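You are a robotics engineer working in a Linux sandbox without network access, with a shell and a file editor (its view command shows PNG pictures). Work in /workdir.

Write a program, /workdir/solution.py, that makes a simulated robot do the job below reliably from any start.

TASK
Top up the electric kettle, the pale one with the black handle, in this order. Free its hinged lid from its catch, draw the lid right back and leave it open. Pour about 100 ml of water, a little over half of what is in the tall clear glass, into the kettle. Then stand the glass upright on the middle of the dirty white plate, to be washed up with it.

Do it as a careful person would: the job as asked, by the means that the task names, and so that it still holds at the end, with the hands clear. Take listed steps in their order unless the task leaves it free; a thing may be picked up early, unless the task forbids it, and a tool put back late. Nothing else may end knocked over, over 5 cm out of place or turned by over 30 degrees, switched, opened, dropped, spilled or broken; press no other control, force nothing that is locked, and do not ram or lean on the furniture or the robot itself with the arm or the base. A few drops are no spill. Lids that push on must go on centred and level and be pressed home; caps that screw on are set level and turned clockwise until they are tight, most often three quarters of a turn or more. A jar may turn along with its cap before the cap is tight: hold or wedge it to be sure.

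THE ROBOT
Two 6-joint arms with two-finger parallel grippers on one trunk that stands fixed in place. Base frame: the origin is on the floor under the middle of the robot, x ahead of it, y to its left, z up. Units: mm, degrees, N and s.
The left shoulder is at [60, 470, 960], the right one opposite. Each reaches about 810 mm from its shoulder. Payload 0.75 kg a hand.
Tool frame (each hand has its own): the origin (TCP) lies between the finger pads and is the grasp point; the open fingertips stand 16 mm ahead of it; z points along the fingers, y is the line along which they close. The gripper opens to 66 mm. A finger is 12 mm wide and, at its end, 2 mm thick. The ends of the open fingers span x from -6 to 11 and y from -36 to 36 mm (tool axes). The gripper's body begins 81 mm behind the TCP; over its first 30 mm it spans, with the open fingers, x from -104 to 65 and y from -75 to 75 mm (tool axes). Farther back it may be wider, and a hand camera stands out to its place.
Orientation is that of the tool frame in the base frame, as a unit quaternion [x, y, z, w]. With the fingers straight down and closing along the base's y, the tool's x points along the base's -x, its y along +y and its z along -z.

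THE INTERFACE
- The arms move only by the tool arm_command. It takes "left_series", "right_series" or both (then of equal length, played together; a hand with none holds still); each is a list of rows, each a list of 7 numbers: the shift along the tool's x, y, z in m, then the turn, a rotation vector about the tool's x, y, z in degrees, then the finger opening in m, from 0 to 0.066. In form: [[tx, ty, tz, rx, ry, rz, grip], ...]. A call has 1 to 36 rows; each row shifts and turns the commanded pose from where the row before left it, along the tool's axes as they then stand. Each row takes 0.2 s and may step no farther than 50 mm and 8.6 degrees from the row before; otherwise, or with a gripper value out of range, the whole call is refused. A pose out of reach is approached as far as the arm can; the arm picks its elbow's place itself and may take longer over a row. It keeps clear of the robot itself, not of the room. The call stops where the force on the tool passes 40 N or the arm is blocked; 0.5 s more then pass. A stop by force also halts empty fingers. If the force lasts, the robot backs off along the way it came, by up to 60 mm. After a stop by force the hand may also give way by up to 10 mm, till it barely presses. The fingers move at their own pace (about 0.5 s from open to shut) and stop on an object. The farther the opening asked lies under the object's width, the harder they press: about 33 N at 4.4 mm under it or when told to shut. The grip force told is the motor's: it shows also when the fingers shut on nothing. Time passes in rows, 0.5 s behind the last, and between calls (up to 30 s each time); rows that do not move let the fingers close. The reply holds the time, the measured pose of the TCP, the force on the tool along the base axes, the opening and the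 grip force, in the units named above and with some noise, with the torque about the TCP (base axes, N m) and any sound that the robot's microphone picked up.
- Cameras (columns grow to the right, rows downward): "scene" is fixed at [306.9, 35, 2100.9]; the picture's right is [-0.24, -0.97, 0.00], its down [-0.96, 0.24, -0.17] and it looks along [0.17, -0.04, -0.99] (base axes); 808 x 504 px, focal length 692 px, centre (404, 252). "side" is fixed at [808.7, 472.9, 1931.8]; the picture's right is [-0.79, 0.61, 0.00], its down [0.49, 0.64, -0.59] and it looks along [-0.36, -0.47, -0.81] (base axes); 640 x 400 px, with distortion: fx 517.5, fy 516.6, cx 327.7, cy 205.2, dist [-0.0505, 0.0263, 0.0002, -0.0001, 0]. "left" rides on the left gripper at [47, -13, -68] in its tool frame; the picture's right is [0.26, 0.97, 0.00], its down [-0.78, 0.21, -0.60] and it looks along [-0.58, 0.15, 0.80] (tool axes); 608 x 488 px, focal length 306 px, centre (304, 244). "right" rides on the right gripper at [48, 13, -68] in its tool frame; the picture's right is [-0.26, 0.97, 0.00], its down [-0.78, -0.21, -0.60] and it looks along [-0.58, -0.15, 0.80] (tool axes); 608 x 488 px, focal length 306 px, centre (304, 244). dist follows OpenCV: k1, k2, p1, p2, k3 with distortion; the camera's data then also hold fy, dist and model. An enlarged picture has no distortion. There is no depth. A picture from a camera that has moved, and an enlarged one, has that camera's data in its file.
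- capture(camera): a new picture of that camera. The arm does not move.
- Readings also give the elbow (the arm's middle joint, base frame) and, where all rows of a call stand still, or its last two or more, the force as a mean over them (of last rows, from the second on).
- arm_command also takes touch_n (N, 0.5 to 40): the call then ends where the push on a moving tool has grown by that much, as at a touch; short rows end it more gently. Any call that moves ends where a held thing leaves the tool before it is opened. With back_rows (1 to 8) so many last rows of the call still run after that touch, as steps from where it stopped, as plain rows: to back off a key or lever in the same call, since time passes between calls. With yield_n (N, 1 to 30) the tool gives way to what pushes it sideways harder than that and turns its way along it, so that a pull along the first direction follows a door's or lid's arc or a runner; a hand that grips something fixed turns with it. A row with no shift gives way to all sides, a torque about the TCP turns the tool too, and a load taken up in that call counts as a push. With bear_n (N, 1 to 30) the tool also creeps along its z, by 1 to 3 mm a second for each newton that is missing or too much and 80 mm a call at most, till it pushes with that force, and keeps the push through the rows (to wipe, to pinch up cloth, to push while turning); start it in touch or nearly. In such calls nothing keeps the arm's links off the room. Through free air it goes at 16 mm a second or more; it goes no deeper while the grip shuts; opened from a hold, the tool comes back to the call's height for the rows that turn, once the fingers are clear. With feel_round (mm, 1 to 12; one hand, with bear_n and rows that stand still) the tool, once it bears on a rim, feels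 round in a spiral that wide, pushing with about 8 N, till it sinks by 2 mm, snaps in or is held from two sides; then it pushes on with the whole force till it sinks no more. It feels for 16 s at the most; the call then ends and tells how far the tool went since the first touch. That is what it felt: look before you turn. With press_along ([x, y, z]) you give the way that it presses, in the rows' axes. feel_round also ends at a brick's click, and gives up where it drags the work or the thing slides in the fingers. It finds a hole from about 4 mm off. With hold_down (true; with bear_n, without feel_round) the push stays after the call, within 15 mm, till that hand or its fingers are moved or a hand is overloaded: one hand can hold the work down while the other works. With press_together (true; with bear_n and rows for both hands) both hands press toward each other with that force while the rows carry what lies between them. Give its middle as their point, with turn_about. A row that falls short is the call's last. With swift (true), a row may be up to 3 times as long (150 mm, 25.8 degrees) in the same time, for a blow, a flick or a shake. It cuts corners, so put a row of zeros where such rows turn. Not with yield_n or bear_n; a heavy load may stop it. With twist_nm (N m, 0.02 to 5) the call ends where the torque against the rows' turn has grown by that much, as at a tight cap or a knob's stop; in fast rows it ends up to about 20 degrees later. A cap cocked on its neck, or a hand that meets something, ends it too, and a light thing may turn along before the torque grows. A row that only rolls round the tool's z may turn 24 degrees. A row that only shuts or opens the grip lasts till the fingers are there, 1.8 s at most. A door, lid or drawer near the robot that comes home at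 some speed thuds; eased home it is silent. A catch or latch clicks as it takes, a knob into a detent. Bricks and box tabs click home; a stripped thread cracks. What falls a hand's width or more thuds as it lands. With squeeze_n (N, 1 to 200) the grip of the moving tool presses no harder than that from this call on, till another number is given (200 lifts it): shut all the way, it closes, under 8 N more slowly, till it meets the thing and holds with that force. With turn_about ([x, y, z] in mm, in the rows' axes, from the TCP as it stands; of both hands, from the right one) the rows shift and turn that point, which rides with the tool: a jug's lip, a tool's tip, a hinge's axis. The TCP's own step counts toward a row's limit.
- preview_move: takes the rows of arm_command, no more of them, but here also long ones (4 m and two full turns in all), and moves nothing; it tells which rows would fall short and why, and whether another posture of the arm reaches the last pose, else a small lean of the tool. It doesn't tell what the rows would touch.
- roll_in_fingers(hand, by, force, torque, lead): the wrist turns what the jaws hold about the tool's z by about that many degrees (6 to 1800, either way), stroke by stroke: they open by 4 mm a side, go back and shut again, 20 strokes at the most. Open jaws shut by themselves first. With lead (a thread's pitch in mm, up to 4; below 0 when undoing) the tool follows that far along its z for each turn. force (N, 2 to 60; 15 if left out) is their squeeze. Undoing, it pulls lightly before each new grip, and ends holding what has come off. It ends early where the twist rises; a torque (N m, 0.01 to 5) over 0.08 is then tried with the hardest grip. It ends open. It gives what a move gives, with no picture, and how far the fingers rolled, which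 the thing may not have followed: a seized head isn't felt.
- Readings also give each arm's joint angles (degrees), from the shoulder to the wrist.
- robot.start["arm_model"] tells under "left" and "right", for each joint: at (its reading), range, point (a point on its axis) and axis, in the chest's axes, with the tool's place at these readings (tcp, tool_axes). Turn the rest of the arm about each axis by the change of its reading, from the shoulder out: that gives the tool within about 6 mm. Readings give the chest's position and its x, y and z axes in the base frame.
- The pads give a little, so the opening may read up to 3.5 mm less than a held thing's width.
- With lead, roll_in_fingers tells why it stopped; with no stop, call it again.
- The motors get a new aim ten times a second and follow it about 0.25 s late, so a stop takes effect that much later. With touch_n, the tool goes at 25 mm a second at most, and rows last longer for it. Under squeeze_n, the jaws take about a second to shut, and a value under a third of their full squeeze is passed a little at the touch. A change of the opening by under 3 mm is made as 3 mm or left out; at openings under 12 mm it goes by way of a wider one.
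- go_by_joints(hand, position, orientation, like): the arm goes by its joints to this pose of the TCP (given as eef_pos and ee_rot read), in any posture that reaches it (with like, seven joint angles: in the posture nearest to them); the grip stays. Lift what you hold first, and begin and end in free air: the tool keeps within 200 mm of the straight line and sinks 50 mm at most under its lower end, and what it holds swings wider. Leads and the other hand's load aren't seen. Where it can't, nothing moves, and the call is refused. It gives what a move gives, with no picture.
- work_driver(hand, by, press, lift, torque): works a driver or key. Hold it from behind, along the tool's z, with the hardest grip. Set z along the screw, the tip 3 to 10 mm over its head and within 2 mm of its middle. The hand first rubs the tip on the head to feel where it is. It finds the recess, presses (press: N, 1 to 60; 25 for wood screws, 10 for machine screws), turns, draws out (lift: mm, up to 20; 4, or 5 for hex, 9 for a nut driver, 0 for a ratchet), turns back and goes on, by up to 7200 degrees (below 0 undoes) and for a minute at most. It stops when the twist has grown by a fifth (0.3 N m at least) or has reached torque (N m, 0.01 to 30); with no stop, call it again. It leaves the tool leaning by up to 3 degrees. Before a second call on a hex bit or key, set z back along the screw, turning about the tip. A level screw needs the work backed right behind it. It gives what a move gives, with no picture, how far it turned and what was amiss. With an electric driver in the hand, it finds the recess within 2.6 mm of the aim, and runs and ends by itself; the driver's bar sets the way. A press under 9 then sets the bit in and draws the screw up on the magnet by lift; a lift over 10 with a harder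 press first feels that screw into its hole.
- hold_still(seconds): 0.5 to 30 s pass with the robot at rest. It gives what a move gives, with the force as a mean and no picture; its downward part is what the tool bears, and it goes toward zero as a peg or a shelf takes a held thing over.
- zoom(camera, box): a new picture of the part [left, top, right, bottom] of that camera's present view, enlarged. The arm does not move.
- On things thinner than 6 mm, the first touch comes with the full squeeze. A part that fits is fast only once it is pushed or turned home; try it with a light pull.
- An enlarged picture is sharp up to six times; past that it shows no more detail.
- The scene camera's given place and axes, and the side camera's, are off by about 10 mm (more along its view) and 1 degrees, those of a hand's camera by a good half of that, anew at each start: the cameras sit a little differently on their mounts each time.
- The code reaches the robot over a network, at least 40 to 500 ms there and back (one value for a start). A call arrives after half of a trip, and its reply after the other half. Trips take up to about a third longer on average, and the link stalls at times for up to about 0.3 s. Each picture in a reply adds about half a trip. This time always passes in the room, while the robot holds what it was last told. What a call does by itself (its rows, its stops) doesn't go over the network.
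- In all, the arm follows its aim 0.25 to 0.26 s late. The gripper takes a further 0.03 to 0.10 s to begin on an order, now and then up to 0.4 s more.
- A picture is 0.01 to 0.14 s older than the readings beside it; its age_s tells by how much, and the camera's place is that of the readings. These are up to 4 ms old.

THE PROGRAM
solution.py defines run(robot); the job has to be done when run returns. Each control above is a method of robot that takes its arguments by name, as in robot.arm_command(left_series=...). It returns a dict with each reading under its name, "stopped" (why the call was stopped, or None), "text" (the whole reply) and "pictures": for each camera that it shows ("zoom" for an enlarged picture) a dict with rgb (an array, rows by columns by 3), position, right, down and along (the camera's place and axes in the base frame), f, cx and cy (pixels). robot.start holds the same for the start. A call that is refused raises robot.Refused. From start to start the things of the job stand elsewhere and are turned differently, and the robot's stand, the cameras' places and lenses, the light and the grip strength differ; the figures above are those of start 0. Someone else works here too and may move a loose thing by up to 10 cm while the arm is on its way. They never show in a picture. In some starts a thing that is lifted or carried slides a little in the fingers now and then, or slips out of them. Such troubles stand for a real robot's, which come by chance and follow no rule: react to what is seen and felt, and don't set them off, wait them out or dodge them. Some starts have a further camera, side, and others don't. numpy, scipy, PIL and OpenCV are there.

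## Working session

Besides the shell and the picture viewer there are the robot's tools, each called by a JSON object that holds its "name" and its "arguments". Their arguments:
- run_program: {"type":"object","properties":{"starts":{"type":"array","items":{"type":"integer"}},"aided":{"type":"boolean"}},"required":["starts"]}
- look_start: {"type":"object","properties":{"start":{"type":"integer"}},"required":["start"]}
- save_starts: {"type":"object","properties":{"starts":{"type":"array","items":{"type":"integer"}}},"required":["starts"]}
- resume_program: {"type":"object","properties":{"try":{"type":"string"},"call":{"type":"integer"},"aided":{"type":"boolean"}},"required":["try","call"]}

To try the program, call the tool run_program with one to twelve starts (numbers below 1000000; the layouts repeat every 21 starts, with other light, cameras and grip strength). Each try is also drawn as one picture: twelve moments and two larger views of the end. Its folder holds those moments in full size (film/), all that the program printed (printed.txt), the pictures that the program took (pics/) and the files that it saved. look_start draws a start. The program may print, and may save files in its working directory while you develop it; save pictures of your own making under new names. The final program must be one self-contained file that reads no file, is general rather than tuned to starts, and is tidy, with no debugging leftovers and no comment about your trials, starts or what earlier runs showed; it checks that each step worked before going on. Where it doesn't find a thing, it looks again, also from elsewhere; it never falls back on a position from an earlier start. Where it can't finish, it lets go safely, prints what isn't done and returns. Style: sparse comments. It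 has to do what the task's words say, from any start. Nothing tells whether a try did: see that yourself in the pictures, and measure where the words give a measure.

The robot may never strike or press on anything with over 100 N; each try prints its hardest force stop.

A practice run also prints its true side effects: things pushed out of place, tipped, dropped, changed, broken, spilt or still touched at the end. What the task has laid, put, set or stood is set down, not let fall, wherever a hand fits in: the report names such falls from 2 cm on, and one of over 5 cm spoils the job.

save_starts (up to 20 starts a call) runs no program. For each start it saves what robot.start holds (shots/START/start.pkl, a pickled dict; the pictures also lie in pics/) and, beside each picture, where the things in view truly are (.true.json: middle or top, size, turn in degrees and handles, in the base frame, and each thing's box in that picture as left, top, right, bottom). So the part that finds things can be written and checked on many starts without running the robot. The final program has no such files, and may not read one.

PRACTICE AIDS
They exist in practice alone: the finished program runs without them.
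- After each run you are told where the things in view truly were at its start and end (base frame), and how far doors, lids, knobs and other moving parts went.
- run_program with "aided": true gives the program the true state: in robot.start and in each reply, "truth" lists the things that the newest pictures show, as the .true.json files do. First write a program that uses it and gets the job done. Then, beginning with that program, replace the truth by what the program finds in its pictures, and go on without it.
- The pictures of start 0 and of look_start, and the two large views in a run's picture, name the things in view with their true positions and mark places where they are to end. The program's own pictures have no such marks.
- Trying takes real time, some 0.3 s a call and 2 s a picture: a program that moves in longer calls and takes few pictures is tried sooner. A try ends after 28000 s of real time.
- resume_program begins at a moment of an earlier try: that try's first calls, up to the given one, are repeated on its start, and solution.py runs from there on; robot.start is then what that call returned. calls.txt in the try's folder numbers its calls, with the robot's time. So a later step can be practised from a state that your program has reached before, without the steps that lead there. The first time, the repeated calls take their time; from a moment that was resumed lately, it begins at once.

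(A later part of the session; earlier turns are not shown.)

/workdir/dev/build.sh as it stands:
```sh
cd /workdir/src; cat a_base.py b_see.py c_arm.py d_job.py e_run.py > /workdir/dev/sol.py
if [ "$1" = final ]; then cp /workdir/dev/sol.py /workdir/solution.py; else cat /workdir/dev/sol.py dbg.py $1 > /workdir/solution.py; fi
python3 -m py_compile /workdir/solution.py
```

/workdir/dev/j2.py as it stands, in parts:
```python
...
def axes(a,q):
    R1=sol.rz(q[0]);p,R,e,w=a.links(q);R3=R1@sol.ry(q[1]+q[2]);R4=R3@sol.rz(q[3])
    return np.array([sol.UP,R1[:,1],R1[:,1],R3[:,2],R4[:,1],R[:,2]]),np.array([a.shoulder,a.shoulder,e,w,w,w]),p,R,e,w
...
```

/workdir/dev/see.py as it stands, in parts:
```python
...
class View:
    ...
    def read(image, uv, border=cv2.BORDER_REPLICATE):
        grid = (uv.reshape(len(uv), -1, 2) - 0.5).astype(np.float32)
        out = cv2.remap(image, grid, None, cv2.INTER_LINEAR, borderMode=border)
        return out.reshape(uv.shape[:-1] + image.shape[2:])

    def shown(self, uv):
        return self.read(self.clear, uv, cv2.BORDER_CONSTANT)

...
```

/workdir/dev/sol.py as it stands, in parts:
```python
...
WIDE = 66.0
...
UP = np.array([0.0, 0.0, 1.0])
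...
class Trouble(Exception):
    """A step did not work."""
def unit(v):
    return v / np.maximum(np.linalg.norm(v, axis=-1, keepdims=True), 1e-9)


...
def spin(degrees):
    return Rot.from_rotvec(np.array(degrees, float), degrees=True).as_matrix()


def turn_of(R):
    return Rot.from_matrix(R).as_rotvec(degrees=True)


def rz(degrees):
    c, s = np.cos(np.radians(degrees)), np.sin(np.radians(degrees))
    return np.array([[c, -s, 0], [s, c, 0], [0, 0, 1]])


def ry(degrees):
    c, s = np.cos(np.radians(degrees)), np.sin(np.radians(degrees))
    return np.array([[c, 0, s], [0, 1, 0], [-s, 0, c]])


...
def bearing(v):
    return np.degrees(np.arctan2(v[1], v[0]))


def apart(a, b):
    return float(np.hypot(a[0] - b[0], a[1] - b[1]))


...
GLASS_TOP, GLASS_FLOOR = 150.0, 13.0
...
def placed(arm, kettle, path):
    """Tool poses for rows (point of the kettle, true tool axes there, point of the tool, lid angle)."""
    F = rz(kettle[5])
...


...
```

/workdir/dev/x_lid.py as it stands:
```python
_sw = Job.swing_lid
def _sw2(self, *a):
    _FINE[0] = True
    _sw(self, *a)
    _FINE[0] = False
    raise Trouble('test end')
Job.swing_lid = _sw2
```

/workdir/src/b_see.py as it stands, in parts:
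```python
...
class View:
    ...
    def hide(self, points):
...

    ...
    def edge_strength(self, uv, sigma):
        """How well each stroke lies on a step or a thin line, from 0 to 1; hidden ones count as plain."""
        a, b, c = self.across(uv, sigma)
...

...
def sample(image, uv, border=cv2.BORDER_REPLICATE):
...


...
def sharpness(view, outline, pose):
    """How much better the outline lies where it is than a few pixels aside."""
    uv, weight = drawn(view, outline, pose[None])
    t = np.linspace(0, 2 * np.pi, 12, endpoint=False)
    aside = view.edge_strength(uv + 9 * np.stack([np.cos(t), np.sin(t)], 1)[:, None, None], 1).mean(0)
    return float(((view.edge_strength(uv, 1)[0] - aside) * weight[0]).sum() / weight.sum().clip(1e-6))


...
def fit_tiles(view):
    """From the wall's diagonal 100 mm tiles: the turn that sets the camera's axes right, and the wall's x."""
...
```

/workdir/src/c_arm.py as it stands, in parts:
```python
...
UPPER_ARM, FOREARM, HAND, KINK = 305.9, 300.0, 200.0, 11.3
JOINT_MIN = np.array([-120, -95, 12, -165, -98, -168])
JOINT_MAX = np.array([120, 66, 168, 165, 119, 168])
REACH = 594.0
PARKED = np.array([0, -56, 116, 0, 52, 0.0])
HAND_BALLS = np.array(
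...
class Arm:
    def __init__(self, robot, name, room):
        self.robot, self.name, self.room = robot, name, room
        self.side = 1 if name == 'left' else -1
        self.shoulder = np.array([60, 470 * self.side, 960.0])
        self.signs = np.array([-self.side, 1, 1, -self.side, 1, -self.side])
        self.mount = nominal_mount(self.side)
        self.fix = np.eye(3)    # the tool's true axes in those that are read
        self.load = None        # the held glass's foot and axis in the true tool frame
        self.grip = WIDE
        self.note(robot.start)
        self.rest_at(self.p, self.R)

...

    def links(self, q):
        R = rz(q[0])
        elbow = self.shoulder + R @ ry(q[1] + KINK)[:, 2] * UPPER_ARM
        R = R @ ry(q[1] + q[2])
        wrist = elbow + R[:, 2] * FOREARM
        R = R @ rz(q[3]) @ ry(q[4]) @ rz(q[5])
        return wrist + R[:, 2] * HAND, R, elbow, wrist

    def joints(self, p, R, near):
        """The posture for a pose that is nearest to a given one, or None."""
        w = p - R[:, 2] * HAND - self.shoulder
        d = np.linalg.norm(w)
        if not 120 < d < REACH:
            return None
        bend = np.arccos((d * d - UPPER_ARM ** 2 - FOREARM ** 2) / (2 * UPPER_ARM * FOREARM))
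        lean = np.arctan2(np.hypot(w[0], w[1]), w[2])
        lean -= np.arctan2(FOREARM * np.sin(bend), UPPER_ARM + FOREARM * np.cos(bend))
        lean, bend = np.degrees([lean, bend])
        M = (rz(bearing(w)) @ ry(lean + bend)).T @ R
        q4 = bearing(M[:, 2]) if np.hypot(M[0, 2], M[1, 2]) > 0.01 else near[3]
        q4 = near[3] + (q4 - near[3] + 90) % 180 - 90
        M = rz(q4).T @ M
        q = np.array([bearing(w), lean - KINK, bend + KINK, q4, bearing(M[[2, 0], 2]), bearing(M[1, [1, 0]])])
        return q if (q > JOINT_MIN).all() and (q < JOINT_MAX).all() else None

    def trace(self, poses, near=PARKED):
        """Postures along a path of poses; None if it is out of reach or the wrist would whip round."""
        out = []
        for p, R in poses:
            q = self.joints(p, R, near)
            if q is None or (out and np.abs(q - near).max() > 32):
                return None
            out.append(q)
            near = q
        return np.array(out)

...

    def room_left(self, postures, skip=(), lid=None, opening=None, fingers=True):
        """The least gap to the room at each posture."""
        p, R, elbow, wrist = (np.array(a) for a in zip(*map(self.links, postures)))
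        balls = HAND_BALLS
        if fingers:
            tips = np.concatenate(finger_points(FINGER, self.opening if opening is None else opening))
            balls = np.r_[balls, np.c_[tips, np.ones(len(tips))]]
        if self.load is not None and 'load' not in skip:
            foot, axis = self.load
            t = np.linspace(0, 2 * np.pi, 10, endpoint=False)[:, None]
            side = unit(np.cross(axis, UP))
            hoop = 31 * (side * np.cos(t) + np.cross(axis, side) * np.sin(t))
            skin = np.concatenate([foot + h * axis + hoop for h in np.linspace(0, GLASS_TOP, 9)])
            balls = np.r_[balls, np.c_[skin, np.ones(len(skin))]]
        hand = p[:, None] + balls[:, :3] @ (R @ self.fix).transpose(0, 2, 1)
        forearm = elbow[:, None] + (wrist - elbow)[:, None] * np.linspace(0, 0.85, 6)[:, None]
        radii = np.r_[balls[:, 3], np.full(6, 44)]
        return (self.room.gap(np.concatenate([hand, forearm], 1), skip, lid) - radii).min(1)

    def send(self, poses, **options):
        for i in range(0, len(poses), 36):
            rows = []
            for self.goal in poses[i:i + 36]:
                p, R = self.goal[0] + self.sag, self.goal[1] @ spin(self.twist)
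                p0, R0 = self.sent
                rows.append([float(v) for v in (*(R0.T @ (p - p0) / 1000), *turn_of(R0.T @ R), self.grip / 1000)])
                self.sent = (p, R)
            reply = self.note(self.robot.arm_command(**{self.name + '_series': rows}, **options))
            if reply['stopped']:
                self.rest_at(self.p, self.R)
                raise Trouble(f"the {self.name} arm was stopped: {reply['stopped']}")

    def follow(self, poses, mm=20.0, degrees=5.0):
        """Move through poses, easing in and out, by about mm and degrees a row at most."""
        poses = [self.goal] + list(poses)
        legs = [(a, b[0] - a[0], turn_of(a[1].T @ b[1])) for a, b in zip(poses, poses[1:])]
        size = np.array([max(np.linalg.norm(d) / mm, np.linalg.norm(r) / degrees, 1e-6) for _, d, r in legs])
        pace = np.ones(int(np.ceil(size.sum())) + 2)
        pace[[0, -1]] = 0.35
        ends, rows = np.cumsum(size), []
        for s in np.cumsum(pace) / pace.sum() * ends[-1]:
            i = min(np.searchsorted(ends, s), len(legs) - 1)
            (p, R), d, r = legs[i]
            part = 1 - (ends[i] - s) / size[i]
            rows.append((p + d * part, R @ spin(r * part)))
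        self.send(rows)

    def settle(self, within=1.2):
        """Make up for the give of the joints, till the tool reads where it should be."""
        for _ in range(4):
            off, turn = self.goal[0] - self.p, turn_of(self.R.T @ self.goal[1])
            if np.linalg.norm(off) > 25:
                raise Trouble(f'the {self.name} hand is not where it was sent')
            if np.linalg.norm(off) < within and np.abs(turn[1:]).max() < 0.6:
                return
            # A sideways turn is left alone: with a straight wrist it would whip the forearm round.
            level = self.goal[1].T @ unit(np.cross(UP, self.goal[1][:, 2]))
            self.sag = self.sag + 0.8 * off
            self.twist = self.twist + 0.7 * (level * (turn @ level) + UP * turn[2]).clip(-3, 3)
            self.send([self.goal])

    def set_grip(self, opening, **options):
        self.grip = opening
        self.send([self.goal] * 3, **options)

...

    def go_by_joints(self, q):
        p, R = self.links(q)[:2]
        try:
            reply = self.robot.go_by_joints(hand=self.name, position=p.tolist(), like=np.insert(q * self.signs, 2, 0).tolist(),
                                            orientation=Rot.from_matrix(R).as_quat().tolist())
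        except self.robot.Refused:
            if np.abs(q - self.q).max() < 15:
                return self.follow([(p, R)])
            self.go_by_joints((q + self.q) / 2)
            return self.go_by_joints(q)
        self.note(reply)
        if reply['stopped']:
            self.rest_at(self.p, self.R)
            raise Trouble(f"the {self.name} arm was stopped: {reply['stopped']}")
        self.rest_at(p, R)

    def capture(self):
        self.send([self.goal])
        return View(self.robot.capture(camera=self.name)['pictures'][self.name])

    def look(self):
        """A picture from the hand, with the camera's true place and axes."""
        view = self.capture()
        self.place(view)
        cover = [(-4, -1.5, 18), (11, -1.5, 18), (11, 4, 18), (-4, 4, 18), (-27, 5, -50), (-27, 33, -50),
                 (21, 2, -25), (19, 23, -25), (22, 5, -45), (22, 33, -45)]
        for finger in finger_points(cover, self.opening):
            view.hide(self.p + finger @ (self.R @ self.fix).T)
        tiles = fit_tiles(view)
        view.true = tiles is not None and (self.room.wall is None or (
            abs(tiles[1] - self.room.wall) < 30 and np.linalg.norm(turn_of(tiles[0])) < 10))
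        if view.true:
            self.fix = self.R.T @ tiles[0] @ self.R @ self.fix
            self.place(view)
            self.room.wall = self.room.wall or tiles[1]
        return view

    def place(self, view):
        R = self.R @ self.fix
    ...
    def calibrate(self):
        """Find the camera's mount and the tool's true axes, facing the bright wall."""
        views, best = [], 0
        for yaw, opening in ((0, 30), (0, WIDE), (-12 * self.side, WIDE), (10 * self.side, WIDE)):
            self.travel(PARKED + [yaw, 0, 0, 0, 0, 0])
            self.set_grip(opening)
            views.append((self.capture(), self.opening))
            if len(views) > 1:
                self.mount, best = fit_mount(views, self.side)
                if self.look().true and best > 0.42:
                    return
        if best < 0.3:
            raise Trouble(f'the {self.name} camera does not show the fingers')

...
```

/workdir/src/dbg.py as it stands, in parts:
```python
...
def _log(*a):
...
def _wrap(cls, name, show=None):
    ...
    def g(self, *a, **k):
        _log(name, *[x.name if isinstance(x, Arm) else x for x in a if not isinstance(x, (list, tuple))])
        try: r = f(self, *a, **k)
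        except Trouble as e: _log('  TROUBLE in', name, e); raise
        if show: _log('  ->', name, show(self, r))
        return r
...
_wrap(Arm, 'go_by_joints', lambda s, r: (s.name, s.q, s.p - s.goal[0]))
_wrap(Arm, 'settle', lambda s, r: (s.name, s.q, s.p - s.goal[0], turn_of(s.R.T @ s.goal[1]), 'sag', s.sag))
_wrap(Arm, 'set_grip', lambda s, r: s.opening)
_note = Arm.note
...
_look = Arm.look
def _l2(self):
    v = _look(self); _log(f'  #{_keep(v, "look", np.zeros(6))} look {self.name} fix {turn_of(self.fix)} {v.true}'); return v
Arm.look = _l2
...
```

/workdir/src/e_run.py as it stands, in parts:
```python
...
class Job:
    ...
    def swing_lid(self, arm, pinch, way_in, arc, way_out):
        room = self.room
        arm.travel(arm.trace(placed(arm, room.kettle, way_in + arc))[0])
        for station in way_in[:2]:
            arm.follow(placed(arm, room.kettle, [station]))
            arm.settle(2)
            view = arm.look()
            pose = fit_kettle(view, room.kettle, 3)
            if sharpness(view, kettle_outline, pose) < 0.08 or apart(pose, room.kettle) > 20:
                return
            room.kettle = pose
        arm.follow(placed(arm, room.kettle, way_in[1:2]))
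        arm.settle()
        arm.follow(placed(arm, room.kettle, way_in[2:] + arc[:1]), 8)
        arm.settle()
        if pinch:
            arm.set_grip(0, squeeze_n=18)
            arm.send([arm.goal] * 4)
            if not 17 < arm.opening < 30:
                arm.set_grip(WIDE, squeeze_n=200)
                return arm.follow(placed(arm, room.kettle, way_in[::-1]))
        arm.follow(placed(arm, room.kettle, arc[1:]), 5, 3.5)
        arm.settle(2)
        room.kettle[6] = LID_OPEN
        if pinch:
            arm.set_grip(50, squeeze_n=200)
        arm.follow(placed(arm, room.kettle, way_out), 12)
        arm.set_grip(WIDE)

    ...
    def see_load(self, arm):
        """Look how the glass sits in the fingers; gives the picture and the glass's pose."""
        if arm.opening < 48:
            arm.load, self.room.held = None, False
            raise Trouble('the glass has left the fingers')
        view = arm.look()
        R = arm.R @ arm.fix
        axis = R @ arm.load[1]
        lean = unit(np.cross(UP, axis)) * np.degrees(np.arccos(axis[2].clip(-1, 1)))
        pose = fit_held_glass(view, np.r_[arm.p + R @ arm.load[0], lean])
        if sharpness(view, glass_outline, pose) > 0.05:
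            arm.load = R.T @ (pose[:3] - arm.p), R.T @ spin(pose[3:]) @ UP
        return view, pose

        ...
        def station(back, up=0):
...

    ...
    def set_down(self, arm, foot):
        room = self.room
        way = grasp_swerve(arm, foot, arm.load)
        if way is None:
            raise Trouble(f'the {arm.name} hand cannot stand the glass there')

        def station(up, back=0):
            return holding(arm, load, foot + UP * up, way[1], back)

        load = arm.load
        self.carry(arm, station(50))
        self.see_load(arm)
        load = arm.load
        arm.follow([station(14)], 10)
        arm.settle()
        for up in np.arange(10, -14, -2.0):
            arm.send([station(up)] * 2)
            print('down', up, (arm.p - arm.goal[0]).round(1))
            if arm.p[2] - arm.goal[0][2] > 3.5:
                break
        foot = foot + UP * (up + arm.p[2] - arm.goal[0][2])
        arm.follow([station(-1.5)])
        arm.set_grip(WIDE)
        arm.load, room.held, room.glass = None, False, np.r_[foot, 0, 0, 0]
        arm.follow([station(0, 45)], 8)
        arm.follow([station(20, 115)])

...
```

View /workdir/pics/z.png

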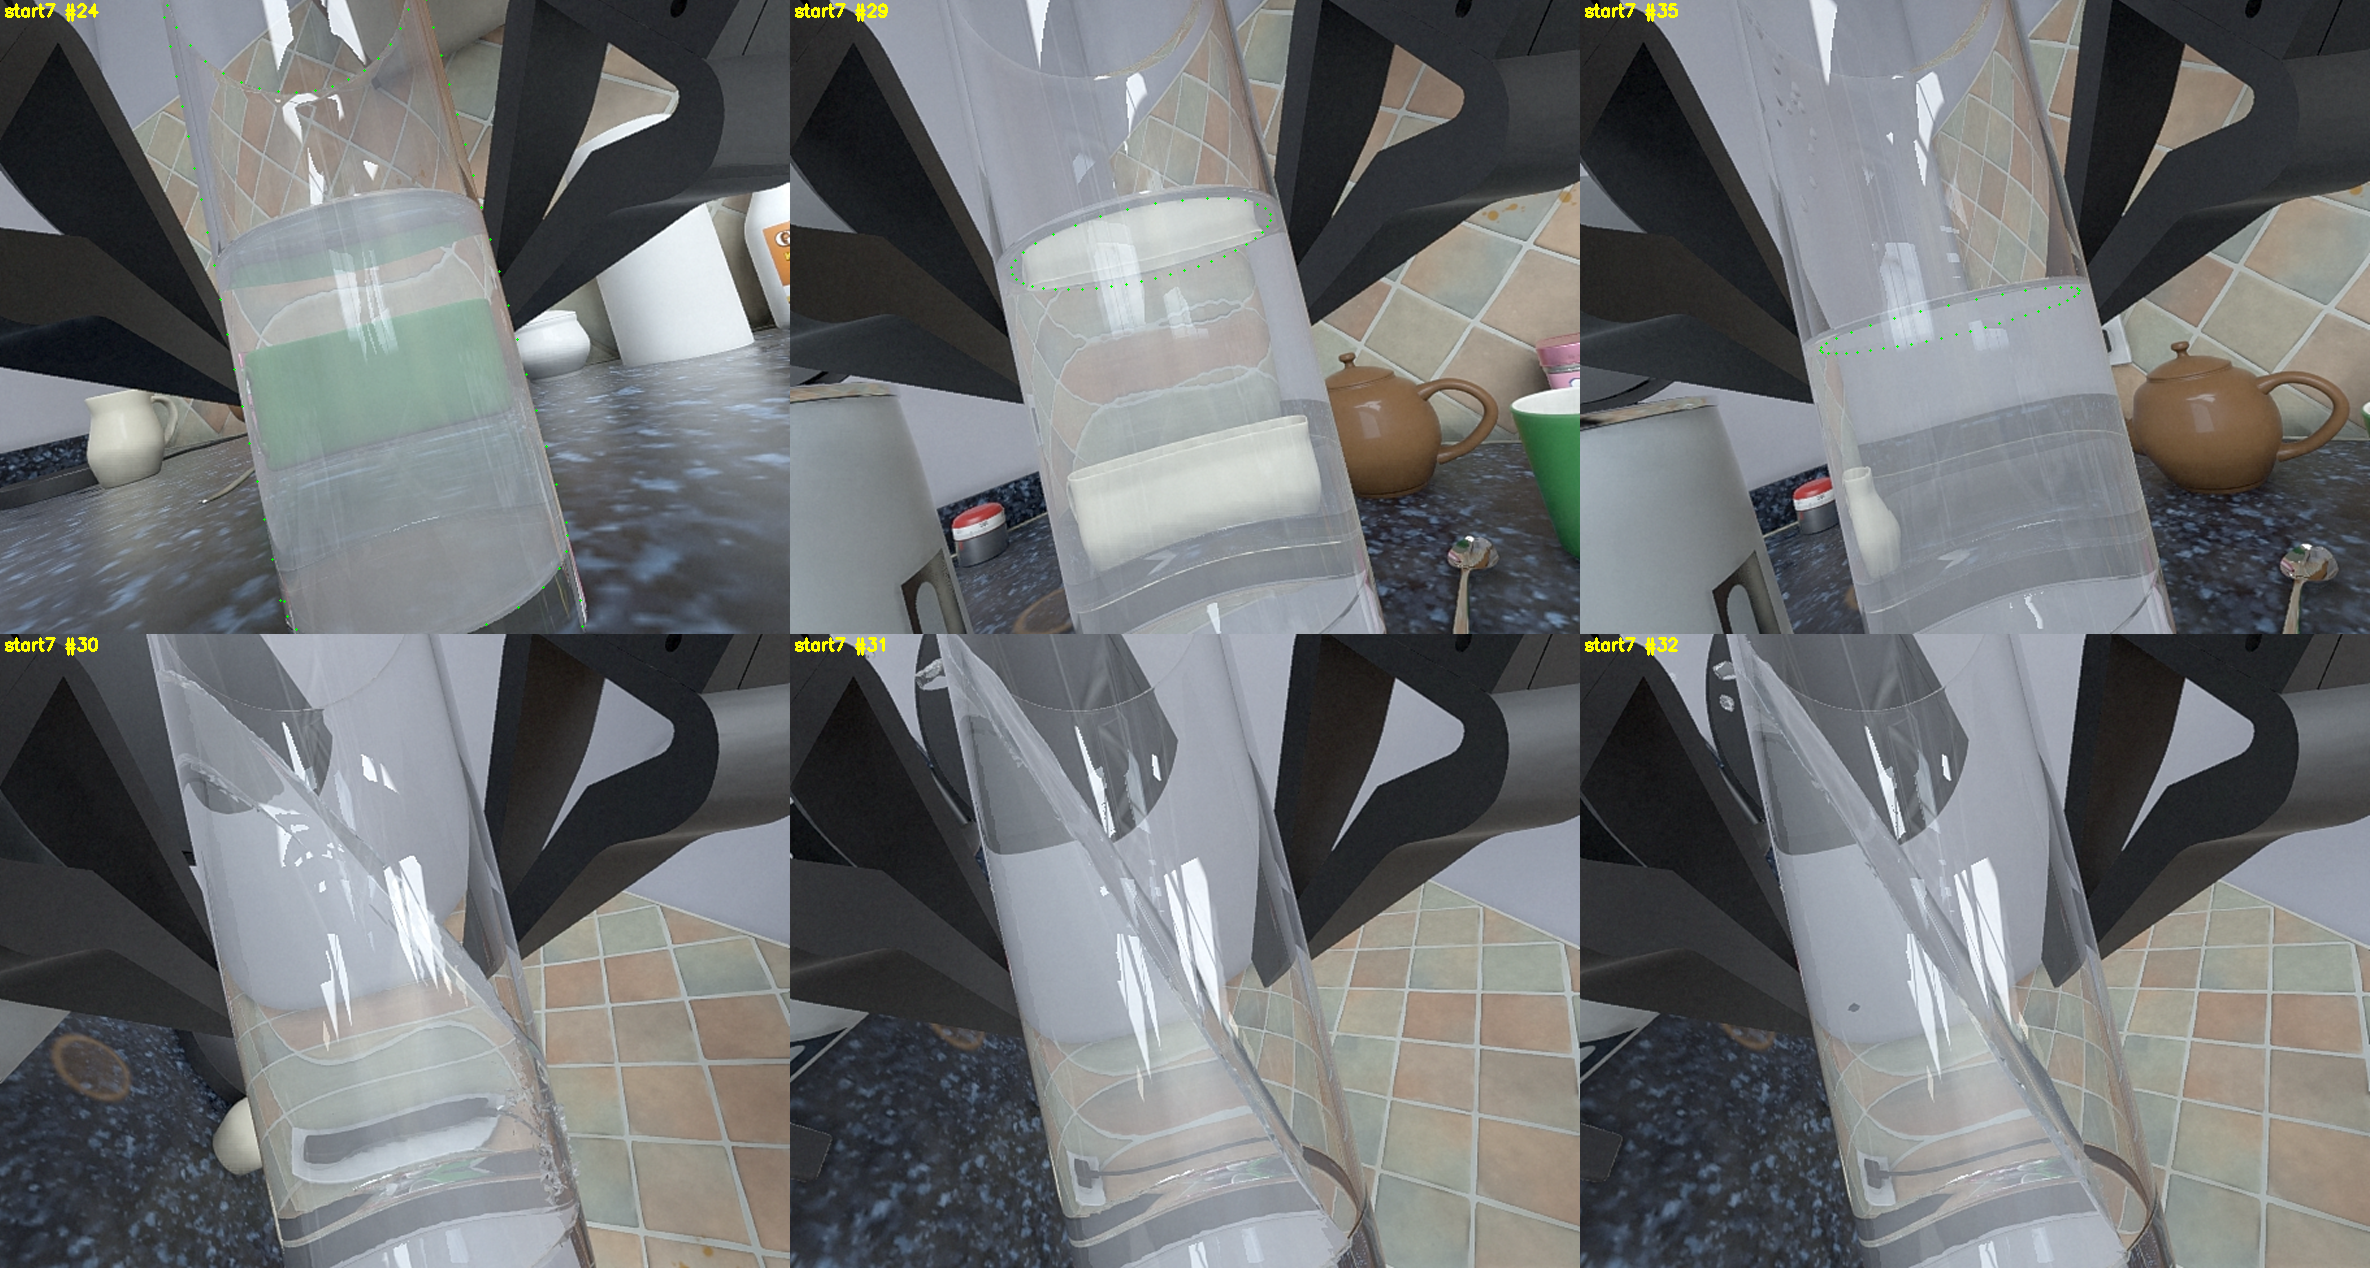

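```bash
cd /workdir; python3 - <<'E'
s=open('src/c_arm.py').read()
a=s.index("        self.note(robot.start)\n"); b=s.index("    def links(self, q):")
s=s[:a]+'''        self.way = np.zeros(3)          # how each big joint last turned, from -1 to 1
        self.trim = np.zeros((2, 3))    # what is left of its give, turning back and turning on
        self.note(robot.start)
        self.rest()

    def note(self, reply):
        self.p = np.array(reply[self.name + '_eef_pos'], float)
        self.R = Rot.from_quat(reply[self.name + '_ee_rot']).as_matrix()
        self.q = np.delete(reply[self.name + '_joint angles'], 2) * self.signs
        self.opening = reply[self.name + '_opening']
        if reply['stopped']:
            self.rest()
            raise Trouble(f"the {self.name} arm was stopped: {reply['stopped']}")
        if self.load is not None and self.opening < 48:
            self.load, self.room.held = None, False
            raise Trouble('the glass has left the fingers')

    def rest(self):
        self.goal = self.sent = (self.p, self.R)
        self.posture = self.q

'''+s[b:]
a=s.index("    def joints(self, p, R, near):"); b=s.index("    def trace(")
s=s[:a]+'''    def solve(self, p, R, near):
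        """The posture for a pose that is nearest to a given one, within the arm's limits or not."""
        w = p - R[:, 2] * HAND - self.shoulder
        bend = np.arccos(((w @ w - UPPER_ARM ** 2 - FOREARM ** 2) / (2 * UPPER_ARM * FOREARM)).clip(-1, 1))
        lean = np.arctan2(np.hypot(w[0], w[1]), w[2])
        lean -= np.arctan2(FOREARM * np.sin(bend), UPPER_ARM + FOREARM * np.cos(bend))
        lean, bend = np.degrees([lean, bend])
        M = (rz(bearing(w)) @ ry(lean + bend)).T @ R
        q4 = bearing(M[:, 2]) if np.hypot(M[0, 2], M[1, 2]) > 0.01 else near[3]
        q4 = near[3] + (q4 - near[3] + 90) % 180 - 90
        M = rz(q4).T @ M
        return np.array([bearing(w), lean - KINK, bend + KINK, q4, bearing(M[[2, 0], 2]), bearing(M[1, [1, 0]])])

    def joints(self, p, R, near):
        q = self.solve(p, R, near)
        return q if (q > JOINT_MIN).all() and (q < JOINT_MAX).all() else None

'''+s[b:]
s=s.replace("JOINT_MIN = np.array([-120, -95, 12,","JOINT_MIN = np.array([-120, -95, 34,").replace("REACH = 594.0\n","")
a=s.index("    def send(self"); b=s.index("    def follow(")
s=s[:a]+'''    def order(self, q):
        """The pose to ask for so that the soft joints, with their friction, come to rest at a posture."""
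        self.way = (self.way + (q - self.posture)[:3] / 0.08).clip(-1, 1)
        self.posture = q
        reach, laden = apart(self.links(q)[3], self.shoulder) / 1000, self.load is not None
        weight = np.array([0, 0.1 - 3.9 * reach - 0.55 * laden, -0.28 - 0.37 * laden])
        friction = np.array([0.12, 0.42 + 1.45 * reach, 0.43])
        trim = (self.trim[0] * (1 - self.way) + self.trim[1] * (1 + self.way)) / 2
        return self.links(q + np.pad(weight + friction * self.way + trim, (0, 3)))[:2]

    def send(self, poses, **options):
        rows = []
        for self.goal in poses:
            (p0, R0), self.sent = self.sent, self.order(self.solve(*self.goal, self.posture))
            shift, turn = self.sent[0] - p0, turn_of(R0.T @ self.sent[1])
            n = 1 + int(max(np.linalg.norm(shift) / 48, np.linalg.norm(turn) / 8.4))
            rows += [np.r_[shift @ R0 @ spin(turn * i / n) / n / 1000, turn / n, self.grip / 1000].tolist() for i in range(n)]
        for i in range(0, len(rows), 36):
            self.note(self.robot.arm_command(**{self.name + '_series': rows[i:i + 36]}, **options))

'''+s[b:]
a=s.index("    def settle(self"); b=s.index("    def set_grip(")
s=s[:a]+'''    def settle(self, within=1.5):
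        """In free air, make up for what is left of the joints' give."""
        for _ in range(4):
            off = np.linalg.norm(self.goal[0] - self.p)
            if off > 25:
                raise Trouble(f'the {self.name} hand is not where it was sent')
            if off < within:
                return
            miss = (self.solve(self.goal[0], self.R, self.q) - self.solve(self.p, self.R, self.q))[:3]
            self.trim[(self.way > 0).astype(int), [0, 1, 2]] += miss * np.abs(self.way)
            self.trim = self.trim.clip(-0.9, 0.9)
            self.way = np.where(np.abs(miss) > 0.08, np.sign(miss), self.way)
            self.send([self.goal])

'''+s[b:]
a=s.index("    def go_by_joints(self"); b=s.index("    def capture(")
s=s[:a]+'''    def go_by_joints(self, q):
        before = self.posture, self.way
        p, R = self.order(q)
        try:
            reply = self.robot.go_by_joints(hand=self.name, position=p.tolist(), like=np.insert(q * self.signs, 2, 0).tolist(),
                                            orientation=Rot.from_matrix(R).as_quat().tolist())
        except self.robot.Refused:
            self.posture, self.way = before
            if np.abs(q - self.q).max() < 15:
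                return self.follow([self.links(q)[:2]])
            self.go_by_joints((q + self.q) / 2)
            return self.go_by_joints(q)
        self.goal, self.sent = self.links(q)[:2], (p, R)
        self.note(reply)

'''+s[b:]
s=s.replace('''        tiles = fit_tiles(view)
        view.true = tiles is not None and (self.room.wall is None or (
            abs(tiles[1] - self.room.wall) < 30 and np.linalg.norm(turn_of(tiles[0])) < 10))
        if view.true:
''','''        if self.load is not None:
            view.hide(self.p + self.glass_points() @ (self.R @ self.fix).T)
        tiles = fit_tiles(view)
        view.true = (tiles is not None and abs(tiles[1] - (self.room.wall or tiles[1])) < 30
                     and np.linalg.norm(turn_of(tiles[0])) < (2.5 if self.calibrated else 11))
        if view.true:
''')
s=s.replace('''        if self.load is not None and 'load' not in skip:
            foot, axis = self.load
            t = np.linspace(0, 2 * np.pi, 10, endpoint=False)[:, None]
            side = unit(np.cross(axis, UP))
            hoop = 31 * (side * np.cos(t) + np.cross(axis, side) * np.sin(t))
            skin = np.concatenate([foot + h * axis + hoop for h in np.linspace(0, GLASS_TOP, 9)])
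''','''        if self.load is not None and 'load' not in skip:
            skin = self.glass_points()
''')
s=s.replace('''    def room_left(self''','''    def glass_points(self):
        foot, axis = self.load
        t = np.linspace(0, 2 * np.pi, 10, endpoint=False)[:, None]
        side = unit(np.cross(axis, UP))
        hoop = 32 * (side * np.cos(t) + np.cross(axis, side) * np.sin(t))
        return np.concatenate([foot + h * axis + hoop for h in np.linspace(0, GLASS_TOP, 9)])

    def room_left(self''')
s=s.replace("        self.grip = WIDE\n","        self.grip = WIDE\n        self.calibrated = False\n")
s=s.replace('''                if self.look().true and best > 0.42:
                    return
''','''                self.calibrated = self.look().true and best > 0.42
                if self.calibrated:
                    return
''')
s=s.replace('''    def look(self):
        """A picture from the hand, with the camera's true place and axes."""''','''    def look(self, at_load=False):
        """A picture from the hand, with the camera's true place and axes, and what blocks its view marked."""''')
s=s.replace('''        if self.load is not None:
            view.hide(self.p + self.glass_points()''','''        past_fingers = view.clear.copy()
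        if self.load is not None:
            view.hide(self.p + self.glass_points()''')
s=s.replace('''            self.room.wall = self.room.wall or tiles[1]
        return view''','''            self.room.wall = self.room.wall or tiles[1]
        if at_load:
            view.clear = past_fingers
        return view''')
open('src/c_arm.py','w').write(s)

s=open('src/b_see.py').read()
s=s.replace('''    return float(((view.edge_strength(uv, 1)[0] - aside) * weight[0]).sum() / weight.sum().clip(1e-6))''','''    shown = weight[0] * sample(view.clear, uv[:, :, K // 2], cv2.BORDER_CONSTANT)[0]
    return float(((view.edge_strength(uv, 1)[0] - aside) * shown).sum() / max(shown.sum(), 0.4 * weight.sum(), 1))''')
open('src/b_see.py','w').write(s)

s=open('src/e_run.py').read()
s=s.replace('''        if arm.opening < 48:
            arm.load, self.room.held = None, False
            raise Trouble('the glass has left the fingers')
        view = arm.look()''','''        view = arm.look(at_load=True)''')
s=s.replace('''5, 3.5)
        arm.settle(2)
''','''5, 3.5)
''')
s=s.replace('''        arm.follow(placed(arm, room.kettle, way_in[2:] + arc[:1]), 8)
        arm.settle()
''','''        arm.follow(placed(arm, room.kettle, way_in[2:]), 8)
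        arm.settle(1)
        arm.follow(placed(arm, room.kettle, arc[:1]), 8)
''')
s=s.replace("""        arm.follow([station(-1.5)])
        arm.set_grip(WIDE)
        arm.load, room.held, room.glass = None, False, np.r_[foot, 0, 0, 0]
""","""        arm.follow([station(-1.5)])
        arm.load, room.held, room.glass = None, False, np.r_[foot, 0, 0, 0]
        arm.set_grip(WIDE)
""")
open('src/e_run.py','w').write(s)
s=open('src/dbg.py').read()
s=s.replace("'sag', s.sag","'trim', s.trim.ravel()*10").replace("def _l2(self):\n    v = _look(self)","def _l2(self, **k):\n    v = _look(self, **k)")
s=s.replace("_wrap(Arm, 'set_grip'","_wrap(Arm, 'follow', lambda s, r: (s.name, s.q, s.p - s.goal[0]))\n_wrap(Arm, 'set_grip'")
s=s.replace("        _log(name, *[x.name","        if not show: _log(name, *[x.name")
s=s.replace("_log('  ->', name, show(self, r))","_log('  ->', name, str(show(self, r)).replace('array', ''))")
open('src/dbg.py','w').write(s)
E
sh dev/build.sh /workdir/dev/x_lid.py
```

```text
(no output)
```

{"name": "run_program", "arguments": {"starts": [7,3], "aided": true}}

```text
start 7: the program ran to its end; ended at 111 s after 122 calls; force stops 0; side effects: none; picture: runs/013_start7/film.png
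truly, at the start (base frame, mm): kettle lid middle [367.0, 38.0, 1109.0], turned to -0.0 degrees (shut 0.0, open 82.0); tall glass middle [519.0, -167.0, 985.0], turned 144.0 degrees; electric kettle middle [390.0, 54.0, 1008.0], turned 37.0 degrees; plate top [430.0, -370.0, 916.0], turned -90.0 degrees; dinner plate middle [430.0, -370.0, 922.0], turned -90.0 degrees; dial middle [570.0, 570.0, 958.0], turned to 0.0 degrees (shut 0.0, open 355.0); dish brush middle [560.0, -555.0, 930.0], turned -82.0 degrees; kitchen timer middle [570.0, 570.0, 927.0], turned -65.0 degrees; fork middle [625.0, -555.0, 921.0], turned -87.0 degrees; cutlery drawer middle [489.0, -468.0, 774.0], slid to 0.0 (shut 0.0, open 420.0)
truly, at the end (base frame, mm): kettle lid middle [403.0, 65.0, 1166.0], turned to 81.9 degrees (shut 0.0, open 82.0); tall glass middle [519.0, -167.0, 985.0], turned 144.0 degrees; electric kettle middle [386.0, 51.0, 1008.0], turned 37.0 degrees; plate top [430.0, -370.0, 916.0], turned -90.0 degrees; kettle switch middle [464.0, -11.0, 932.0], turned to 0.0 degrees (shut 0.0, open 14.0); dinner plate middle [430.0, -370.0, 922.0], turned -90.0 degrees; teaspoon middle [680.0, 30.0, 917.0], turned 5.0 degrees; milk jug middle [745.0, 290.0, 960.0], turned 10.0 degrees; dish brush middle [560.0, -555.0, 930.0], turned -82.0 degrees
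truly, parts that move: kettle lid turns from 0 (shut) to 82 (open) degrees: -0 at the start, -0 to 82 on the way, 81.9 at the end; dial turns from 0 (shut) to 355 (open) degrees: 0 at the start, 0 to 0 on the way, 0 at the end; cutlery drawer slides from 0 (shut) to 420 (open) mm: 0 at the start, 0 to 0 on the way, 0 at the end; kettle switch turns from 0 (shut) to 14 (open) degrees: -0 at the start, -0 to -0 on the way, 0 at the end
Not done: test end

start 3: the program ran to its end; ended at 108 s after 121 calls; force stops 0; side effects: none; picture: runs/013_start3/film.png
truly, at the start (base frame, mm): kettle lid middle [585.0, 238.0, 1109.0], turned to -0.0 degrees (shut 0.0, open 82.0); tall glass middle [559.0, 33.0, 985.0], turned 123.0 degrees; electric kettle middle [609.0, 223.0, 1008.0], turned -30.0 degrees; plate top [580.0, -220.0, 916.0], turned -90.0 degrees; dinner plate middle [580.0, -220.0, 922.0], turned -90.0 degrees
truly, at the end (base frame, mm): kettle lid middle [634.0, 210.0, 1166.0], turned to 82.0 degrees (shut 0.0, open 82.0); tall glass middle [559.0, 33.0, 985.0], turned 123.0 degrees; electric kettle middle [615.0, 221.0, 1008.0], turned -30.0 degrees; plate top [580.0, -220.0, 916.0], turned -90.0 degrees; kettle switch middle [587.0, 125.0, 932.0], turned to 0.0 degrees (shut 0.0, open 14.0); teaspoon middle [830.0, 180.0, 917.0], turned 5.0 degrees
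truly, parts that move: kettle lid turns from 0 (shut) to 82 (open) degrees: -0 at the start, -0 to 82 on the way, 82 at the end; kettle switch turns from 0 (shut) to 14 (open) degrees: -0 at the start, -0 to -0 on the way, 0 at the end
Not done: test end
```

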